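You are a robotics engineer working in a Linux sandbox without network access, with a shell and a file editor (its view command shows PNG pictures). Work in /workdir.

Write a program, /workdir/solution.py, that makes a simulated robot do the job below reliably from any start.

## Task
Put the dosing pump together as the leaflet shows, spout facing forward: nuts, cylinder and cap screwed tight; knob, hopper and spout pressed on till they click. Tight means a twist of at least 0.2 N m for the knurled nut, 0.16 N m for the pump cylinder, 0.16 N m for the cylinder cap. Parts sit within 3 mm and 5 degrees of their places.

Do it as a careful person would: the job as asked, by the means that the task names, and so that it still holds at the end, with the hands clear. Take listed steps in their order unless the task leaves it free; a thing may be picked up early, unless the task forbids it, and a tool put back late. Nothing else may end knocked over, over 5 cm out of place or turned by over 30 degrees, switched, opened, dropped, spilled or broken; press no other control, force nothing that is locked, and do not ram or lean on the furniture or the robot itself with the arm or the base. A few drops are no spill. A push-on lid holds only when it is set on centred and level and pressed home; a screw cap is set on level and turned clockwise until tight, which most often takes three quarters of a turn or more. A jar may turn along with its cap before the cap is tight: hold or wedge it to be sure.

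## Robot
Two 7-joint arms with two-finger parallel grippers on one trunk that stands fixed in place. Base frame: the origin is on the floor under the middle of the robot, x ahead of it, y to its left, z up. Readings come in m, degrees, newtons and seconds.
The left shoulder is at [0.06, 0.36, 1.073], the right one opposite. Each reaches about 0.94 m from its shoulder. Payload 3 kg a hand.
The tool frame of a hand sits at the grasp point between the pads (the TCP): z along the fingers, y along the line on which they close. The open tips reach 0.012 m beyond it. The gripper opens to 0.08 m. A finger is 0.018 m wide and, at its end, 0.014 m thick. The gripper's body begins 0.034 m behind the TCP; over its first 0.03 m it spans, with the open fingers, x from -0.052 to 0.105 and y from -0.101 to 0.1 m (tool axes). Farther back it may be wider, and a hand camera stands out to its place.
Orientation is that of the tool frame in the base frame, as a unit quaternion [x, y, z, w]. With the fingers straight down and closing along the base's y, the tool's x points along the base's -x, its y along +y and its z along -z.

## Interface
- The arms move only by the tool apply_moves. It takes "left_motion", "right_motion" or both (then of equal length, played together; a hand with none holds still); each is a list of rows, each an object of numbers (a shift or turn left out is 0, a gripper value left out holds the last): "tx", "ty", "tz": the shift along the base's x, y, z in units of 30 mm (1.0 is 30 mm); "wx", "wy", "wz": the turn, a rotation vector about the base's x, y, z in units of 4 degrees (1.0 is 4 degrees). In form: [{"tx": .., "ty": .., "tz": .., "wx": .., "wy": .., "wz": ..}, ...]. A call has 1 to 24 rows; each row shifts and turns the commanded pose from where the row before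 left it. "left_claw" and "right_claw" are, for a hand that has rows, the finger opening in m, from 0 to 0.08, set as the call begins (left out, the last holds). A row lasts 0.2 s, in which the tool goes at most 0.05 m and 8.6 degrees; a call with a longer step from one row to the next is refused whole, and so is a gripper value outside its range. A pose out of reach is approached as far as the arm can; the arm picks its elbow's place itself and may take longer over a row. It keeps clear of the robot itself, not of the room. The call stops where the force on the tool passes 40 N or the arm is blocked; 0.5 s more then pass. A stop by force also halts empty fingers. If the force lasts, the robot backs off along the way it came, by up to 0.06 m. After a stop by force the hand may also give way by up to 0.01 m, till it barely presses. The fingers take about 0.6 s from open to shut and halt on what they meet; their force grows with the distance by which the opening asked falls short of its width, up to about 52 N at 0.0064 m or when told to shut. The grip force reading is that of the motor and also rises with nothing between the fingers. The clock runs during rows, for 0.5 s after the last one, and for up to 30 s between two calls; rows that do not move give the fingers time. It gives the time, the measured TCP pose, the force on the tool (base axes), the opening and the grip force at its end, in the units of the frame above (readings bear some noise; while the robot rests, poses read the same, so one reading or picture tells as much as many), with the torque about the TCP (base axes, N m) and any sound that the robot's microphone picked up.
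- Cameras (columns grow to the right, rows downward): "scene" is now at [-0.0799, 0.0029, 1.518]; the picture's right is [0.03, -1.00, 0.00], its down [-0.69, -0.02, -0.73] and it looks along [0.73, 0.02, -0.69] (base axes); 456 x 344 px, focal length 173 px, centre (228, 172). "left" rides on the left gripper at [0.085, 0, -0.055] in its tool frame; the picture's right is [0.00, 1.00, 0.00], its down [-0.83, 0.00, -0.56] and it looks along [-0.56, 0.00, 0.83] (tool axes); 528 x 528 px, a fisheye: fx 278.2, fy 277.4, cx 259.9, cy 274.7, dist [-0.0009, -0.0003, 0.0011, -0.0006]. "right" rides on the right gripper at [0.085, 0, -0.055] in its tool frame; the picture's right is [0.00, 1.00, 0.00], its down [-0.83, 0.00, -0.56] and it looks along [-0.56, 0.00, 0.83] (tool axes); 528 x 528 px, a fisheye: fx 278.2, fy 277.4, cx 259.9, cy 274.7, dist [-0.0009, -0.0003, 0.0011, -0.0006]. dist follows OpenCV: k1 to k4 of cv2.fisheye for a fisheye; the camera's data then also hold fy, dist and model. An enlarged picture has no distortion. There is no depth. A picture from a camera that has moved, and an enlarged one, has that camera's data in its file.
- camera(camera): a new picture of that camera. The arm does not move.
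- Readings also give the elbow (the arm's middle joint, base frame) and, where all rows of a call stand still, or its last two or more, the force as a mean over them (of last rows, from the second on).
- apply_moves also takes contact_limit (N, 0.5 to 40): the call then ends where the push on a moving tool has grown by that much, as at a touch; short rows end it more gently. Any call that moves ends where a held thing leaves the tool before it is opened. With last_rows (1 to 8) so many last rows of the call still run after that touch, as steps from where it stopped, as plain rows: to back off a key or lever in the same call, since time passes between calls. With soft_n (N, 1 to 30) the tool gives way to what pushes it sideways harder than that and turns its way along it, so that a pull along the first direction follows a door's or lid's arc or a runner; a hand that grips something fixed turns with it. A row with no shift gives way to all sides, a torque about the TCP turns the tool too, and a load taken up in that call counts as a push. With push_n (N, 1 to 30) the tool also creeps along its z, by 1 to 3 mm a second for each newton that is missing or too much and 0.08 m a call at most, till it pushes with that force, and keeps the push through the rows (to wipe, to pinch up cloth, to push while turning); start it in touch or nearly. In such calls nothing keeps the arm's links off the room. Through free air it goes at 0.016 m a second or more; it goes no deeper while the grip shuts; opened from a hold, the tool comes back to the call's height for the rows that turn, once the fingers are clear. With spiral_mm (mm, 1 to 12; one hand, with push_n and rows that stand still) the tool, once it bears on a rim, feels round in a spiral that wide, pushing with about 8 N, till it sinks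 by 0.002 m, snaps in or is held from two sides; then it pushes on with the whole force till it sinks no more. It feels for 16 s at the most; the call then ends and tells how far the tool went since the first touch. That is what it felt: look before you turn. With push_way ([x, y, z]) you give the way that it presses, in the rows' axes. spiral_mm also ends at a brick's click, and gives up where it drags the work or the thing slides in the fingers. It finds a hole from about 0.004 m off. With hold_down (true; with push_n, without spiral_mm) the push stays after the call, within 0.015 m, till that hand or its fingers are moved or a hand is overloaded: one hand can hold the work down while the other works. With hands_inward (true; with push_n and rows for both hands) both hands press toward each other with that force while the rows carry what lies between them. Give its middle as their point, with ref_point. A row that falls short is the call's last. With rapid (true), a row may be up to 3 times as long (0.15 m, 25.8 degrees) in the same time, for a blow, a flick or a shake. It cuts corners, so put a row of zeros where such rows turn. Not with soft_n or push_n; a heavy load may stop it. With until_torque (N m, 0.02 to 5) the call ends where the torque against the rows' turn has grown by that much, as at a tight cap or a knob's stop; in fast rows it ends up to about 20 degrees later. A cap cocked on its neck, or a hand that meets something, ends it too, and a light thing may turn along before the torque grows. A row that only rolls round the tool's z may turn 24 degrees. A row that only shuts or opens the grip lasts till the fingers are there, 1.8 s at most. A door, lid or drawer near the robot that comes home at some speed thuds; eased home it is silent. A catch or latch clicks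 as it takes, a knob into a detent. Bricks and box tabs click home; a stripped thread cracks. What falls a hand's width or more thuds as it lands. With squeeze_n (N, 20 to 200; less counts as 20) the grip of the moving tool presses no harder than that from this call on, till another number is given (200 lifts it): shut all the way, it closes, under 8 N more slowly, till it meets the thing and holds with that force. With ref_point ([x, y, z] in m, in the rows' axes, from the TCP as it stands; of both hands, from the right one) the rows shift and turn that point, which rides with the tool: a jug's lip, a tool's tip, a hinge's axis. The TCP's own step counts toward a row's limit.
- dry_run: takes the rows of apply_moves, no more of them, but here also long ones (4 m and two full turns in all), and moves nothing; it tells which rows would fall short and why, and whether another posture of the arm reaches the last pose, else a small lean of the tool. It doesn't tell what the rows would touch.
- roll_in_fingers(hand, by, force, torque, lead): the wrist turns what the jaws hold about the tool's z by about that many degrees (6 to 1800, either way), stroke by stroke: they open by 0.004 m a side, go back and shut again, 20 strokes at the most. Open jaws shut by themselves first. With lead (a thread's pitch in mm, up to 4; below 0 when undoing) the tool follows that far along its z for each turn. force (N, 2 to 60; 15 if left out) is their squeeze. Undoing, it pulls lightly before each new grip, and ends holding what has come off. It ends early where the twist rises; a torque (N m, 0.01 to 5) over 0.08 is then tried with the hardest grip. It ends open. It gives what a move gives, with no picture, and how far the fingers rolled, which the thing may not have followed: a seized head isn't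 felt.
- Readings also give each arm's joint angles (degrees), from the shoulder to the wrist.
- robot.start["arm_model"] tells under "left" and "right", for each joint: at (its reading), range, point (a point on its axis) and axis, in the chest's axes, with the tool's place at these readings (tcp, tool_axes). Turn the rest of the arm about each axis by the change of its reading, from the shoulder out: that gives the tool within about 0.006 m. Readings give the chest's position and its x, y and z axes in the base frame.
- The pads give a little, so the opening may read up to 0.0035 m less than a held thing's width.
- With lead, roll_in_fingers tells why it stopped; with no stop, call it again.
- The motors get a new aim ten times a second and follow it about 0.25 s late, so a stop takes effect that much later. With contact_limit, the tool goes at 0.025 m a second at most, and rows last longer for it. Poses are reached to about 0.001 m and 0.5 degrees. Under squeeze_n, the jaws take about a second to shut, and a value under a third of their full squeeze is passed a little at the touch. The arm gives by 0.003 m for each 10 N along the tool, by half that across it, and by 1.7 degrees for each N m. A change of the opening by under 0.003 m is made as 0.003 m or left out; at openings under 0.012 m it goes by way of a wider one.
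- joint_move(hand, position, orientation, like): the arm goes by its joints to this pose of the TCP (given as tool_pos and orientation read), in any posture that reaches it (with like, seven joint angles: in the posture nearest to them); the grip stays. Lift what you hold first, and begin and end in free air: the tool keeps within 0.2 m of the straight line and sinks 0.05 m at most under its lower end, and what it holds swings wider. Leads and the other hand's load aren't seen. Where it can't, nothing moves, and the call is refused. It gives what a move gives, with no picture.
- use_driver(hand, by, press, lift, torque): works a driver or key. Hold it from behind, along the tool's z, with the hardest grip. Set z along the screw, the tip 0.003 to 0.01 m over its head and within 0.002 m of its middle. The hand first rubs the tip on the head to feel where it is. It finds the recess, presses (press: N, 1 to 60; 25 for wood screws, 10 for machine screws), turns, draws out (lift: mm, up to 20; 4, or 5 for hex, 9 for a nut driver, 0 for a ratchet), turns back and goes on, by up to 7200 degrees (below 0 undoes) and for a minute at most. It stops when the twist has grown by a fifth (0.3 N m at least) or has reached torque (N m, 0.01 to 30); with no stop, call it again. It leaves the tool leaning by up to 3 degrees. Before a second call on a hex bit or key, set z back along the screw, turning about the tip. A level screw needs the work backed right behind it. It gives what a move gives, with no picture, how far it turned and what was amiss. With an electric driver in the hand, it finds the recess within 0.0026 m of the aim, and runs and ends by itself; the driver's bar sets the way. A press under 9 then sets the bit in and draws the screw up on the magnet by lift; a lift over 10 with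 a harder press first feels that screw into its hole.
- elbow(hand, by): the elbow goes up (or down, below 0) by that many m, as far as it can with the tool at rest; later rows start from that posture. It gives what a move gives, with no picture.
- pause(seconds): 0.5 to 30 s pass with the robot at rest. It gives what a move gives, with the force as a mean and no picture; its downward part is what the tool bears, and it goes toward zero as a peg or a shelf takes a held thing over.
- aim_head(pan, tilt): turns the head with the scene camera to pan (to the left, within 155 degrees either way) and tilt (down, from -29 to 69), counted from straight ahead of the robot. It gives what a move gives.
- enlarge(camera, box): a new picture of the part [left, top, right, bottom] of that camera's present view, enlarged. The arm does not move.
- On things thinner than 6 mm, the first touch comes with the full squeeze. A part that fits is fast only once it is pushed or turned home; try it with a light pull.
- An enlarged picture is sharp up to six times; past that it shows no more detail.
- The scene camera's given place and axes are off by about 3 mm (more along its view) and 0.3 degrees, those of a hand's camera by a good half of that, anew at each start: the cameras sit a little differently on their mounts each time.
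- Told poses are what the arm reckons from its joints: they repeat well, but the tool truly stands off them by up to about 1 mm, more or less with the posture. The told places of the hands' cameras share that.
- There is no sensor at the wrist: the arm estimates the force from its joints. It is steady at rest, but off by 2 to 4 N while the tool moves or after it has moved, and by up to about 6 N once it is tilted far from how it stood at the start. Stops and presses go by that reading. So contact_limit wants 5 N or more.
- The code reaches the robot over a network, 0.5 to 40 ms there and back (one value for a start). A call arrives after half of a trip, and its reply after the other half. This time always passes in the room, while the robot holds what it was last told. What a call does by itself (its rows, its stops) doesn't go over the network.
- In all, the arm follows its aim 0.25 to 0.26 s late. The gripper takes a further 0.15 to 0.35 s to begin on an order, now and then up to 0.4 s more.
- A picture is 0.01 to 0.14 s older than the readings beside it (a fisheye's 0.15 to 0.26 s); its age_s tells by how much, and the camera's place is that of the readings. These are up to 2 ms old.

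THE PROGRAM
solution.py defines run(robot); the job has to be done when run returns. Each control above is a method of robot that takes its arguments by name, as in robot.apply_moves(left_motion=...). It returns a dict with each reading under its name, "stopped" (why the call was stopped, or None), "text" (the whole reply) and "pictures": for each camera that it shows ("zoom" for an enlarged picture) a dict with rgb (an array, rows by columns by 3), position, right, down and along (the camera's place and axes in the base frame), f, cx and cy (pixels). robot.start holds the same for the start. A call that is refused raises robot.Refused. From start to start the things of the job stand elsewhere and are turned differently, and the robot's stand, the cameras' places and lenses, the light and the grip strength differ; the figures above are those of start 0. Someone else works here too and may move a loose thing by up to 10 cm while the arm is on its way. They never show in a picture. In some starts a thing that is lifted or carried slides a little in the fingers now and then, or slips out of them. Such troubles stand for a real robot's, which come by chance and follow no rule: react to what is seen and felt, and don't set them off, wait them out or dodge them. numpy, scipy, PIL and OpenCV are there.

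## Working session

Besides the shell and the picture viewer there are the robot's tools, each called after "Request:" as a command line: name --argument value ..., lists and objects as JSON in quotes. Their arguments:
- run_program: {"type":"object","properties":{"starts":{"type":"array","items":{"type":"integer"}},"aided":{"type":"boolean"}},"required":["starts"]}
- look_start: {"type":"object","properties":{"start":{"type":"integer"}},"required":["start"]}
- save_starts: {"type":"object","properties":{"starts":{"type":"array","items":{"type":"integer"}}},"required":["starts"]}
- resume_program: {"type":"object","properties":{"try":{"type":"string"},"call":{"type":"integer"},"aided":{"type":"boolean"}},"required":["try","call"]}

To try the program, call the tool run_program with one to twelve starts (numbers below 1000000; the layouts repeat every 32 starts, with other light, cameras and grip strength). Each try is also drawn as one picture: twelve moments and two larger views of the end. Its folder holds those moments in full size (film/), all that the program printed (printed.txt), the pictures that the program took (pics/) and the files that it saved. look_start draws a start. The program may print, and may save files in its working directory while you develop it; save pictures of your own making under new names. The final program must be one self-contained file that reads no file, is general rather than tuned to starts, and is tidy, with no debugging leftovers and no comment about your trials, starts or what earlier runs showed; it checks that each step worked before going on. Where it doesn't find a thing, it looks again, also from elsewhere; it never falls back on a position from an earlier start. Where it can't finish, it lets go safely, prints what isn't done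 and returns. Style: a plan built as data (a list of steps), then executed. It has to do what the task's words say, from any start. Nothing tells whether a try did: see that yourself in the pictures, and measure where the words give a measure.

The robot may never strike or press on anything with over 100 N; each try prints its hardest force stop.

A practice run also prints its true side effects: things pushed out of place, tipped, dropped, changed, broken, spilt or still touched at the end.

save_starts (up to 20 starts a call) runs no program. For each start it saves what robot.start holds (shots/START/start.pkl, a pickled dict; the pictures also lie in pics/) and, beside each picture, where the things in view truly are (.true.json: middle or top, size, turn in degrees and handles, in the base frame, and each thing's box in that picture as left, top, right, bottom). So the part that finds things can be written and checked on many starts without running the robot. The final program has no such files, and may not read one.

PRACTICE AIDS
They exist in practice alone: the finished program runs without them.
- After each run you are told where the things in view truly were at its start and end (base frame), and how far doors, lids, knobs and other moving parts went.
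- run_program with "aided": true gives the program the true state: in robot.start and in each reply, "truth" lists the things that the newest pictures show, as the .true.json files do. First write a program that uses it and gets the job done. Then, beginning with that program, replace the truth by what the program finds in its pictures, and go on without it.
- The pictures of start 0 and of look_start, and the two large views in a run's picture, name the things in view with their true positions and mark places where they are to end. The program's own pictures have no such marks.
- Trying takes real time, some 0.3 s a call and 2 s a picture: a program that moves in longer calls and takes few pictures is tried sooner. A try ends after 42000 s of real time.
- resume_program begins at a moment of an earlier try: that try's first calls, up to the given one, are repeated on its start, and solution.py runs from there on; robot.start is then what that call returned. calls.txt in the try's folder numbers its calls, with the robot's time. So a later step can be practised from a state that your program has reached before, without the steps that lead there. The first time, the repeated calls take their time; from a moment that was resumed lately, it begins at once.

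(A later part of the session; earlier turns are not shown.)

Request:
run_program --starts '[4,5,6,7,9,10,11,12]' --aided true

```text
start 4: the program ran to its end; ended at 651 s after 365 calls; force stops 1, the hardest at 40 N; side effects: none; picture: runs/029_start4/film.png
truly, at the start (base frame, m): pump stand middle [0.819, 0.115, 0.78], turned 100.0 degrees; valve block middle [0.74, 0.522, 0.76], turned 1.0 degrees; pump gasket middle [0.741, 0.441, 0.758], turned 1.0 degrees; valve cover middle [0.743, 0.36, 0.755], turned 1.0 degrees; valve seat middle [0.728, -0.127, 0.757], turned -90.0 degrees; valve ball middle [0.662, -0.127, 0.753], turned -90.0 degrees; valve seat middle [0.729, -0.203, 0.757], turned -90.0 degrees; valve ball middle [0.663, -0.203, 0.753], turned -90.0 degrees; pump piston middle [0.861, -0.202, 0.795], turned -90.0 degrees; knurled nut middle [0.663, -0.279, 0.754], turned -90.0 degrees; knurled nut middle [0.729, -0.279, 0.754], turned -90.0 degrees; pump cylinder middle [0.86, -0.126, 0.783], turned -90.0 degrees; cylinder cap middle [0.794, -0.126, 0.753], turned -90.0 degrees; piston knob middle [0.795, -0.202, 0.756], turned -90.0 degrees; pump hopper middle [0.861, -0.278, 0.791], turned -90.0 degrees; pump spout middle [0.791, -0.293, 0.767], turned 0.0 degrees
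truly, at the end (base frame, m): pump stand middle [0.656, 0.007, 0.78], turned -179.0 degrees; valve block middle [0.655, 0.007, 0.769], turned 1.0 degrees; pump gasket middle [0.655, 0.006, 0.785], turned 1.0 degrees; valve cover middle [0.655, 0.007, 0.797], turned -179.0 degrees; valve seat middle [0.6, 0.005, 0.778], turned -75.0 degrees; valve ball middle [0.71, 0.009, 0.78], turned -87.0 degrees; valve seat middle [0.709, 0.009, 0.778], turned -75.0 degrees; valve ball middle [0.6, 0.005, 0.78], turned -76.0 degrees; pump piston middle [0.655, 0.007, 0.862], turned -72.0 degrees; knurled nut middle [0.563, 0.005, 0.816], turned -94.0 degrees; knurled nut middle [0.73, -0.279, 0.754], turned -90.0 degrees; pump cylinder middle [0.655, 0.007, 0.835], turned -71.0 degrees; cylinder cap middle [0.655, 0.007, 0.872], turned -68.0 degrees; piston knob middle [0.655, 0.007, 0.915], turned -73.0 degrees; pump hopper middle [0.71, 0.008, 0.843], turned 17.0 degrees; pump spout middle [0.599, 0.026, 0.819], turned -179.0 degrees
Done: finding the parts
Done: bringing the stand within reach
Done: setting the block in
Done: setting the seat in on the IN side
Done: setting the seat in on the OUT side
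Done: setting the ball in on the IN side
Done: setting the ball in on the OUT side
Done: setting the gasket in
Setback in setting the cover in: the fingers met something on the way to the cover
Setback in setting the cover in: the fingers met something on the way to the cover
Done: setting the cover in
Setback in setting the nut in on the IN side and screwing it tight: the stand is not where it was
Setback in setting the nut in on the IN side and screwing it tight: the stand is not where it was
Setback in setting the nut in on the IN side and screwing it tight: the stand is not where it was
Done: setting the nut in on the IN side and screwing it tight
Done: setting the nut in on the OUT side and screwing it tight
Done: setting the cylinder in and screwing it tight
Done: setting the piston in
Done: setting the cap in and screwing it tight
Done: setting the knob in and pressing it on
Done: setting the hopper in on the IN side and pressing it on
Done: setting the spout in on the OUT side and pressing it on

start 5: the program ran to its end; ended at 245 s after 143 calls; force stops 0; side effects: none; picture: runs/029_start5/film.png
truly, at the start (base frame, m): pump stand middle [0.81, 0.02, 0.78], turned 95.0 degrees; valve block middle [0.729, 0.372, 0.76], turned 2.0 degrees; pump gasket middle [0.732, 0.291, 0.758], turned 2.0 degrees; valve cover middle [0.734, 0.21, 0.755], turned 2.0 degrees; valve seat middle [0.717, -0.185, 0.757], turned -99.0 degrees; valve ball middle [0.652, -0.174, 0.753], turned -99.0 degrees; valve seat middle [0.705, -0.26, 0.757], turned -99.0 degrees; valve ball middle [0.64, -0.25, 0.753], turned -99.0 degrees; pump piston middle [0.835, -0.281, 0.795], turned -99.0 degrees; knurled nut middle [0.628, -0.325, 0.754], turned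 -99.0 degrees; knurled nut middle [0.693, -0.335, 0.754], turned -99.0 degrees; pump cylinder middle [0.847, -0.206, 0.783], turned -99.0 degrees; cylinder cap middle [0.782, -0.195, 0.753], turned -99.0 degrees; piston knob middle [0.77, -0.27, 0.756], turned -99.0 degrees; pump hopper middle [0.823, -0.356, 0.791], turned -99.0 degrees; pump spout middle [0.751, -0.359, 0.767], turned -9.0 degrees
truly, at the end (base frame, m): pump stand middle [0.686, 0.008, 0.78], turned 146.0 degrees; valve block middle [0.686, 0.008, 0.769], turned -34.0 degrees; pump gasket middle [0.686, 0.008, 0.785], turned -34.0 degrees; valve cover middle [0.734, 0.209, 0.755], turned 2.0 degrees; valve seat middle [0.64, 0.039, 0.778], turned -75.0 degrees; valve ball middle [0.731, -0.023, 0.78], turned -88.0 degrees; valve seat middle [0.731, -0.023, 0.778], turned -88.0 degrees; valve ball middle [0.64, 0.038, 0.78], turned -73.0 degrees; pump piston middle [0.835, -0.281, 0.795], turned -99.0 degrees; knurled nut middle [0.628, -0.325, 0.754], turned -99.0 degrees; knurled nut middle [0.693, -0.335, 0.754], turned -99.0 degrees; pump cylinder middle [0.847, -0.206, 0.783], turned -99.0 degrees; cylinder cap middle [0.782, -0.195, 0.753], turned -99.0 degrees; piston knob middle [0.77, -0.27, 0.756], turned -99.0 degrees; pump hopper middle [0.823, -0.356, 0.791], turned -99.0 degrees; pump spout middle [0.751, -0.359, 0.767], turned -9.0 degrees
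Done: finding the parts
Done: bringing the stand within reach
Done: setting the block in
Done: setting the seat in on the IN side
Done: setting the seat in on the OUT side
Done: setting the ball in on the IN side
Done: setting the ball in on the OUT side
Done: setting the gasket in
Setback in setting the cover in: the fingers met something on the way to the cover
Setback in setting the cover in: the fingers met something on the way to the cover
Setback in setting the cover in: the fingers met something on the way to the cover
Not done: setting the cover in
Not done: setting the nut in on the IN side and screwing it tight
Not done: setting the nut in on the OUT side and screwing it tight
Not done: setting the cylinder in and screwing it tight
Not done: setting the piston in
Not done: setting the cap in and screwing it tight
Not done: setting the knob in and pressing it on
Not done: setting the hopper in on the IN side and pressing it on
Not done: setting the spout in on the OUT side and pressing it on

start 6: the program ran to its end; ended at 278 s after 166 calls; force stops 0; side effects: none; picture: runs/029_start6/film.png
truly, at the start (base frame, m): pump stand middle [0.781, 0.16, 0.78], turned 173.0 degrees; valve block middle [0.716, 0.477, 0.76], turned -4.0 degrees; pump gasket middle [0.71, 0.396, 0.758], turned -4.0 degrees; valve cover middle [0.704, 0.316, 0.755], turned -4.0 degrees; valve seat middle [0.676, -0.122, 0.757], turned -88.0 degrees; valve ball middle [0.61, -0.124, 0.753], turned -88.0 degrees; valve seat middle [0.679, -0.198, 0.757], turned -88.0 degrees; valve ball middle [0.613, -0.2, 0.753], turned -88.0 degrees; pump piston middle [0.811, -0.194, 0.795], turned -88.0 degrees; knurled nut middle [0.615, -0.276, 0.754],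 turned -88.0 degrees; knurled nut middle [0.681, -0.274, 0.754], turned -88.0 degrees; pump cylinder middle [0.808, -0.118, 0.783], turned -88.0 degrees; cylinder cap middle [0.742, -0.12, 0.753], turned -88.0 degrees; piston knob middle [0.745, -0.196, 0.756], turned -88.0 degrees; pump hopper middle [0.813, -0.27, 0.791], turned -88.0 degrees; pump spout middle [0.742, -0.287, 0.767], turned 2.0 degrees
truly, at the end (base frame, m): pump stand middle [0.656, 0.03, 0.78], turned 164.0 degrees; valve block middle [0.657, 0.03, 0.769], turned -16.0 degrees; pump gasket middle [0.655, 0.03, 0.804], turned -15.0 degrees; valve cover middle [0.704, 0.316, 0.755], turned -4.0 degrees; valve seat middle [0.71, 0.016, 0.778], turned -76.0 degrees; valve seat middle [0.603, 0.046, 0.778], turned -60.0 degrees; valve ball middle [0.604, 0.046, 0.78], turned -73.0 degrees; pump piston middle [0.811, -0.194, 0.795], turned -88.0 degrees; knurled nut middle [0.615, -0.276, 0.754], turned -88.0 degrees; knurled nut middle [0.681, -0.274, 0.754], turned -88.0 degrees; pump cylinder middle [0.808, -0.118, 0.783], turned -88.0 degrees; cylinder cap middle [0.742, -0.12, 0.753], turned -88.0 degrees; piston knob middle [0.745, -0.196, 0.756], turned -88.0 degrees; pump hopper middle [0.813, -0.27, 0.791], turned -88.0 degrees; pump spout middle [0.742, -0.287, 0.767], turned 2.0 degrees; first dosing pump tray middle [0.71, 0.396, 0.748], turned -94.0 degrees
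Done: finding the parts
Done: bringing the stand within reach
Done: setting the block in
Done: setting the seat in on the IN side
Done: setting the seat in on the OUT side
Done: setting the ball in on the IN side
Done: setting the ball in on the OUT side
Done: setting the gasket in
Setback in setting the cover in: the fingers met something on the way to the cover
Setback in setting the cover in: the fingers met something on the way to the cover
Setback in setting the cover in: the fingers met something on the way to the cover
Not done: setting the cover in
Not done: setting the nut in on the IN side and screwing it tight
Not done: setting the nut in on the OUT side and screwing it tight
Not done: setting the cylinder in and screwing it tight
Not done: setting the piston in
Not done: setting the cap in and screwing it tight
Not done: setting the knob in and pressing it on
Not done: setting the hopper in on the IN side and pressing it on
Not done: setting the spout in on the OUT side and pressing it on

start 7: the program ran to its end; ended at 653 s after 342 calls; force stops 0; side effects: none; picture: runs/029_start7/film.png
truly, at the start (base frame, m): pump stand middle [0.723, 0.093, 0.78], turned -15.0 degrees; valve block middle [0.677, 0.555, 0.76], turned 0.0 degrees; pump gasket middle [0.676, 0.474, 0.758], turned 0.0 degrees; valve cover middle [0.676, 0.393, 0.755], turned 0.0 degrees; valve seat middle [0.686, -0.105, 0.757], turned -87.0 degrees; valve ball middle [0.62, -0.109, 0.753], turned -87.0 degrees; valve seat middle [0.691, -0.181, 0.757], turned -87.0 degrees; valve ball middle [0.625, -0.185, 0.753], turned -87.0 degrees; pump piston middle [0.822, -0.174, 0.795], turned -87.0 degrees; knurled nut middle [0.629, -0.261, 0.754],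 turned -87.0 degrees; knurled nut middle [0.695, -0.257, 0.754], turned -87.0 degrees; pump cylinder middle [0.818, -0.098, 0.783], turned -87.0 degrees; cylinder cap middle [0.752, -0.102, 0.753], turned -87.0 degrees; piston knob middle [0.757, -0.177, 0.756], turned -87.0 degrees; pump hopper middle [0.827, -0.25, 0.791], turned -87.0 degrees; pump spout middle [0.757, -0.268, 0.767], turned 3.0 degrees
truly, at the end (base frame, m): pump stand middle [0.665, 0.1, 0.78], turned -49.0 degrees; valve block middle [0.665, 0.1, 0.769], turned -49.0 degrees; pump gasket middle [0.664, 0.1, 0.785], turned -49.0 degrees; valve cover middle [0.664, 0.1, 0.797], turned -49.0 degrees; pump piston middle [0.664, 0.1, 0.862], turned -57.0 degrees; knurled nut middle [0.726, 0.029, 0.816], turned -60.0 degrees; knurled nut middle [0.695, -0.257, 0.754], turned -87.0 degrees; pump cylinder middle [0.664, 0.1, 0.835], turned -71.0 degrees; cylinder cap middle [0.664, 0.1, 0.872], turned -68.0 degrees; piston knob middle [0.756, -0.177, 0.756], turned -87.0 degrees; pump hopper middle [0.628, 0.142, 0.843], turned -61.0 degrees; pump spout middle [0.685, 0.045, 0.819], turned -47.0 degrees; first dosing pump tray middle [0.676, 0.474, 0.748], turned -90.0 degrees; yellow t-shirt middle [0.71, -0.536, 0.775], its own corners (two of the hem, then the upper outer ends) [[0.705, -0.617, 0.742], [0.687, -0.541, 0.741], [0.808, -0.52, 0.741], [0.637, -0.597, 0.743]], the middle of its top edge [0.762, -0.444, 0.742], 17% lying open; second dosing pump tray middle [0.724, -0.179, 0.747], turned -87.0 degrees
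Done: finding the parts
Done: bringing the stand within reach
Done: setting the block in
Done: setting the seat in on the IN side
Done: setting the seat in on the OUT side
Done: setting the ball in on the IN side
Done: setting the ball in on the OUT side
Done: setting the gasket in
Done: setting the cover in
Setback in setting the nut in on the IN side and screwing it tight: the stand is not where it was
Setback in setting the nut in on the IN side and screwing it tight: the stand is not where it was
Setback in setting the nut in on the IN side and screwing it tight: the stand is not where it was
Done: setting the nut in on the IN side and screwing it tight
Done: setting the nut in on the OUT side and screwing it tight
Done: setting the cylinder in and screwing it tight
Done: setting the piston in
Done: setting the cap in and screwing it tight
Setback in setting the knob in and pressing it on: the knob is not where it was
Setback in setting the knob in and pressing it on: the knob is not where it was
Setback in setting the knob in and pressing it on: the knob is not where it was
Done: setting the knob in and pressing it on
Done: setting the hopper in on the IN side and pressing it on
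Done: setting the spout in on the OUT side and pressing it on

start 9: the program ran to its end; ended at 193 s after 114 calls; force stops 9, the hardest at 50 N; side effects: none; picture: runs/029_start9/film.png
truly, at the start (base frame, m): pump stand middle [0.768, 0.025, 0.78], turned -6.0 degrees; valve block middle [0.684, 0.417, 0.76], turned 26.0 degrees; pump gasket middle [0.72, 0.345, 0.758], turned 26.0 degrees; valve cover middle [0.756, 0.272, 0.755], turned 26.0 degrees; valve seat middle [0.698, -0.208, 0.757], turned -84.0 degrees; valve ball middle [0.633, -0.215, 0.753], turned -84.0 degrees; valve seat middle [0.707, -0.284, 0.757], turned -84.0 degrees; valve ball middle [0.641, -0.291, 0.753], turned -84.0 degrees; pump piston middle [0.838, -0.269, 0.795], turned -84.0 degrees; knurled nut middle [0.65, -0.367, 0.754], turned -84.0 degrees; knurled nut middle [0.715, -0.359, 0.754], turned -84.0 degrees; pump cylinder middle [0.83, -0.194, 0.783], turned -84.0 degrees; cylinder cap middle [0.764, -0.201, 0.753], turned -84.0 degrees; piston knob middle [0.772, -0.276, 0.756], turned -84.0 degrees; pump hopper middle [0.846, -0.345, 0.791], turned -84.0 degrees; pump spout middle [0.778, -0.367, 0.767], turned 6.0 degrees
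truly, at the end (base frame, m): pump stand middle [0.665, -0.025, 0.78], turned 16.0 degrees; valve block middle [0.665, -0.024, 0.816], turned 16.0 degrees; pump gasket middle [0.72, 0.345, 0.758], turned 26.0 degrees; valve cover middle [0.756, 0.272, 0.755], turned 26.0 degrees; valve seat middle [0.698, -0.208, 0.757], turned -84.0 degrees; valve ball middle [0.633, -0.215, 0.753], turned -84.0 degrees; valve seat middle [0.704, -0.284, 0.757], turned -93.0 degrees; valve ball middle [0.641, -0.291, 0.753], turned -84.0 degrees; pump piston middle [0.838, -0.269, 0.795], turned -84.0 degrees; knurled nut middle [0.65, -0.367, 0.754], turned -84.0 degrees; knurled nut middle [0.715, -0.359, 0.754], turned -84.0 degrees; pump cylinder middle [0.83, -0.194, 0.783], turned -84.0 degrees; cylinder cap middle [0.764, -0.201, 0.753], turned -84.0 degrees; piston knob middle [0.772, -0.276, 0.756], turned -84.0 degrees; pump hopper middle [0.846, -0.345, 0.791], turned -84.0 degrees; pump spout middle [0.778, -0.367, 0.767], turned 6.0 degrees
 finding the parts
Done: bringing the stand within reach
Setback in setting the block in: the stand is not where it was
Done: setting the block in
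Setback in setting the seat in on the IN side: stopped in row 12 (right hand): the force on the tool passed its limit at 40 N (the readin
Setback in setting the seat in on the IN side: stopped in row 5 (right hand): the force on the tool passed its limit at 40 N (the reading
Setback in setting the seat in on the IN side: stopped in row 7 (right hand): the force on the tool passed its limit at 50 N (the reading
Done: setting the seat in on the IN side
Setback in setting the seat in on the OUT side: the stand is not where it was
Setback in setting the seat in on the OUT side: the stand is not where it was
Setback in setting the seat in on the OUT side: stopped in row 5 (right hand): the force on the tool passed its limit at 40 N (the reading
Done: setting the seat in on the OUT side
Setback in setting the ball in on the IN side: the stand is not where it was
Setback in setting the ball in on the IN side: stopped in row 5 (right hand): the force on the tool passed its limit at 40 N (the reading
Setback in setting the ball in on the IN side: stopped in row 6 (right hand): the force on the tool passed its limit at 40 N (the reading
Done: setting the ball in on the IN side
Setback in setting the ball in on the OUT side: stopped in row 3 (right hand): the force on the tool passed its limit at 40 N (the reading
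Setback in setting the ball in on the OUT side: stopped in row 6 (right hand): the force on the tool passed its limit at 40 N (the reading
Setback in setting the ball in on the OUT side: stopped in row 6 (right hand): the force on the tool passed its limit at 40 N (the reading
Done: setting the ball in on the OUT side
Setback in setting the gasket in: the stand is not where it was
Setback in setting the gasket in: the stand is not where it was
Setback in setting the gasket in: the stand is not where it was
Not done: setting the gasket in
Not done: setting the cover in
Not done: setting the nut in on the IN side and screwing it tight
Not done: setting the nut in on the OUT side and screwing it tight
Not done: setting the cylinder in and screwing it tight
Not done: setting the piston in
Not done: setting the cap in and screwing it tight
Not done: setting the knob in and pressing it on
Not done: setting the hopper in on the IN side and pressing it on
Not done: setting the spout in on the OUT side and pressing it on

start 10: the program ran to its end; ended at 278 s after 167 calls; force stops 0; side effects: none; picture: runs/029_start10/film.png
truly, at the start (base frame, m): pump stand middle [0.801, 0.004, 0.78], turned 78.0 degrees; valve block middle [0.768, 0.39, 0.76], turned -2.0 degrees; pump gasket middle [0.765, 0.309, 0.758], turned -2.0 degrees; valve cover middle [0.761, 0.228, 0.755], turned -2.0 degrees; valve seat middle [0.721, -0.212, 0.757], turned -98.0 degrees; valve ball middle [0.656, -0.203, 0.753], turned -98.0 degrees; valve seat middle [0.711, -0.287, 0.757], turned -98.0 degrees; valve ball middle [0.646, -0.279, 0.753], turned -98.0 degrees; pump piston middle [0.842, -0.305, 0.795], turned -98.0 degrees; knurled nut middle [0.636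, -0.354, 0.754], turned -98.0 degrees; knurled nut middle [0.701, -0.363, 0.754], turned -98.0 degrees; pump cylinder middle [0.852, -0.229, 0.783], turned -98.0 degrees; cylinder cap middle [0.787, -0.221, 0.753], turned -98.0 degrees; piston knob middle [0.777, -0.296, 0.756], turned -98.0 degrees; pump hopper middle [0.832, -0.38, 0.791], turned -98.0 degrees; pump spout middle [0.76, -0.385, 0.767], turned -8.0 degrees
truly, at the end (base frame, m): pump stand middle [0.66, 0.009, 0.78], turned 72.0 degrees; valve block middle [0.634, 0.022, 0.769], turned -126.0 degrees; pump gasket middle [0.765, 0.309, 0.758], turned -2.0 degrees; valve cover middle [0.76, 0.229, 0.755], turned -2.0 degrees; valve seat middle [0.67, -0.006, 0.766], turned -131.0 degrees; valve ball middle [0.656, -0.203, 0.753], turned -98.0 degrees; valve seat middle [0.711, -0.287, 0.757], turned -98.0 degrees; valve ball middle [0.646, -0.279, 0.753], turned -98.0 degrees; pump piston middle [0.842, -0.305, 0.795], turned -98.0 degrees; knurled nut middle [0.636, -0.354, 0.754], turned -98.0 degrees; knurled nut middle [0.701, -0.363, 0.754], turned -98.0 degrees; pump cylinder middle [0.852, -0.229, 0.783], turned -98.0 degrees; cylinder cap middle [0.787, -0.221, 0.753], turned -98.0 degrees; piston knob middle [0.777, -0.296, 0.756], turned -98.0 degrees; pump hopper middle [0.832, -0.38, 0.791], turned -98.0 degrees; pump spout middle [0.76, -0.385, 0.767], turned -8.0 degrees
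Done: finding the parts
Done: bringing the stand within reach
Setback in setting the block in: the stand is not where it was
Done: setting the block in
Setback in setting the seat in on the IN side: the stand is not where it was
Setback in setting the seat in on the IN side: the stand is not where it was
Setback in setting the seat in on the IN side: the stand is not where it was
Done: setting the seat in on the IN side
Setback in setting the seat in on the OUT side: the stand is not where it was
Setback in setting the seat in on the OUT side: the stand is not where it was
Setback in setting the seat in on the OUT side: the stand is not where it was
Done: setting the seat in on the OUT side
Setback in setting the ball in on the IN side: the stand is not where it was
Setback in setting the ball in on the IN side: the stand is not where it was
Setback in setting the ball in on the IN side: the stand is not where it was
Done: setting the ball in on the IN side
Setback in setting the ball in on the OUT side: the stand is not where it was
Setback in setting the ball in on the OUT side: the stand is not where it was
Setback in setting the ball in on the OUT side: the stand is not where it was
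Done: setting the ball in on the OUT side
Done: setting the gasket in
Setback in setting the cover in: the fingers met something on the way to the cover
Setback in setting the cover in: the stand is not where it was
Setback in setting the cover in: the stand is not where it was
Not done: setting the cover in
Not done: setting the nut in on the IN side and screwing it tight
Not done: setting the nut in on the OUT side and screwing it tight
Not done: setting the cylinder in and screwing it tight
Not done: setting the piston in
Not done: setting the cap in and screwing it tight
Not done: setting the knob in and pressing it on
Not done: setting the hopper in on the IN side and pressing it on
Not done: setting the spout in on the OUT side and pressing it on

start 11: the program ran to its end; ended at 248 s after 152 calls; force stops 0; side effects: none; picture: runs/029_start11/film.png
truly, at the start (base frame, m): pump stand middle [0.697, 0.142, 0.78], turned -12.0 degrees; valve block middle [0.749, 0.493, 0.76], turned 3.0 degrees; pump gasket middle [0.753, 0.412, 0.758], turned 3.0 degrees; valve cover middle [0.757, 0.331, 0.755], turned 3.0 degrees; valve seat middle [0.723, -0.138, 0.757], turned -104.0 degrees; valve ball middle [0.659, -0.122, 0.753], turned -104.0 degrees; valve seat middle [0.705, -0.212, 0.757], turned -104.0 degrees; valve ball middle [0.641, -0.196, 0.753], turned -104.0 degrees; pump piston middle [0.833, -0.244, 0.795], turned -104.0 degrees; knurled nut middle [0.622, -0.27, 0.754], turned -104.0 degrees; knurled nut middle [0.687, -0.286, 0.754], turned -104.0 degrees; pump cylinder middle [0.851, -0.17, 0.783], turned -104.0 degrees; cylinder cap middle [0.787, -0.154, 0.753], turned -104.0 degrees; piston knob middle [0.769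, -0.228, 0.756], turned -104.0 degrees; pump hopper middle [0.815, -0.318, 0.791], turned -104.0 degrees; pump spout middle [0.742, -0.315, 0.767], turned -14.0 degrees
truly, at the end (base frame, m): pump stand middle [0.661, 0.082, 0.78], turned -44.0 degrees; valve block middle [0.662, 0.082, 0.769], turned -44.0 degrees; pump gasket middle [0.661, 0.082, 0.789], turned -44.0 degrees; valve cover middle [0.757, 0.331, 0.755], turned 3.0 degrees; valve seat middle [0.622, 0.12, 0.778], turned -89.0 degrees; valve ball middle [0.622, 0.12, 0.78], turned -87.0 degrees; valve seat middle [0.702, 0.045, 0.778], turned -88.0 degrees; valve ball middle [0.702, 0.045, 0.78], turned -87.0 degrees; pump piston middle [0.833, -0.244, 0.795], turned -104.0 degrees; knurled nut middle [0.622, -0.27, 0.754], turned -104.0 degrees; knurled nut middle [0.687, -0.286, 0.754], turned -104.0 degrees; pump cylinder middle [0.851, -0.17, 0.783], turned -104.0 degrees; cylinder cap middle [0.787, -0.154, 0.753], turned -104.0 degrees; piston knob middle [0.769, -0.228, 0.756], turned -104.0 degrees; pump hopper middle [0.815, -0.318, 0.791], turned -104.0 degrees; pump spout middle [0.742, -0.315, 0.767], turned -14.0 degrees
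Done: finding the parts
Done: bringing the stand within reach
Done: setting the block in
Done: setting the seat in on the IN side
Done: setting the seat in on the OUT side
Done: setting the ball in on the IN side
Done: setting the ball in on the OUT side
Done: setting the gasket in
Setback in setting the cover in: the fingers met something on the way to the cover
Setback in setting the cover in: the fingers met something on the way to the cover
Setback in setting the cover in: the fingers met something on the way to the cover
Not done: setting the cover in
Not done: setting the nut in on the IN side and screwing it tight
Not done: setting the nut in on the OUT side and screwing it tight
Not done: setting the cylinder in and screwing it tight
Not done: setting the piston in
Not done: setting the cap in and screwing it tight
Not done: setting the knob in and pressing it on
Not done: setting the hopper in on the IN side and pressing it on
Not done: setting the spout in on the OUT side and pressing it on

start 12: the program ran to its end; ended at 275 s after 161 calls; force stops 0; side effects: none; picture: runs/029_start12/film.png
truly, at the start (base frame, m): pump stand middle [0.749, 0.144, 0.78], turned 62.0 degrees; valve block middle [0.724, 0.527, 0.76], turned 4.0 degrees; pump gasket middle [0.73, 0.446, 0.758], turned 4.0 degrees; valve cover middle [0.736, 0.365, 0.755], turned 4.0 degrees; valve seat middle [0.688, -0.086, 0.757], turned -88.0 degrees; valve ball middle [0.622, -0.088, 0.753], turned -88.0 degrees; valve seat middle [0.691, -0.162, 0.757], turned -88.0 degrees; valve ball middle [0.625, -0.164, 0.753], turned -88.0 degrees; pump piston middle [0.823, -0.158, 0.795], turned -88.0 degrees; knurled nut middle [0.627, -0.24, 0.754],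 turned -88.0 degrees; knurled nut middle [0.693, -0.238, 0.754], turned -88.0 degrees; pump cylinder middle [0.82, -0.082, 0.783], turned -88.0 degrees; cylinder cap middle [0.754, -0.084, 0.753], turned -88.0 degrees; piston knob middle [0.757, -0.16, 0.756], turned -88.0 degrees; pump hopper middle [0.825, -0.234, 0.791], turned -88.0 degrees; pump spout middle [0.755, -0.251, 0.767], turned 2.0 degrees
truly, at the end (base frame, m): pump stand middle [0.649, 0.13, 0.78], turned 129.0 degrees; valve block middle [0.649, 0.131, 0.769], turned -52.0 degrees; pump gasket middle [0.649, 0.131, 0.785], turned -52.0 degrees; valve cover middle [0.736, 0.365, 0.755], turned 4.0 degrees; valve seat middle [0.684, 0.088, 0.778], turned -83.0 degrees; valve ball middle [0.615, 0.174, 0.78], turned -64.0 degrees; valve seat middle [0.615, 0.174, 0.778], turned -64.0 degrees; valve ball middle [0.683, 0.088, 0.78], turned -65.0 degrees; pump piston middle [0.823, -0.158, 0.795], turned -88.0 degrees; knurled nut middle [0.627, -0.24, 0.754], turned -88.0 degrees; knurled nut middle [0.693, -0.238, 0.754], turned -88.0 degrees; pump cylinder middle [0.82, -0.082, 0.783], turned -88.0 degrees; cylinder cap middle [0.754, -0.084, 0.753], turned -88.0 degrees; piston knob middle [0.757, -0.16, 0.756], turned -88.0 degrees; pump hopper middle [0.825, -0.234, 0.791], turned -88.0 degrees; pump spout middle [0.755, -0.251, 0.767], turned 2.0 degrees
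Done: finding the parts
Done: bringing the stand within reach
Done: setting the block in
Done: setting the seat in on the IN side
Done: setting the seat in on the OUT side
Done: setting the ball in on the IN side
Done: setting the ball in on the OUT side
Done: setting the gasket in
Setback in setting the cover in: the fingers met something on the way to the cover
Setback in setting the cover in: the fingers met something on the way to the cover
Setback in setting the cover in: the fingers met something on the way to the cover
Not done: setting the cover in
Not done: setting the nut in on the IN side and screwing it tight
Not done: setting the nut in on the OUT side and screwing it tight
Not done: setting the cylinder in and screwing it tight
Not done: setting the piston in
Not done: setting the cap in and screwing it tight
Not done: setting the knob in and pressing it on
Not done: setting the hopper in on the IN side and pressing it on
Not done: setting the spout in on the OUT side and pressing it on
```

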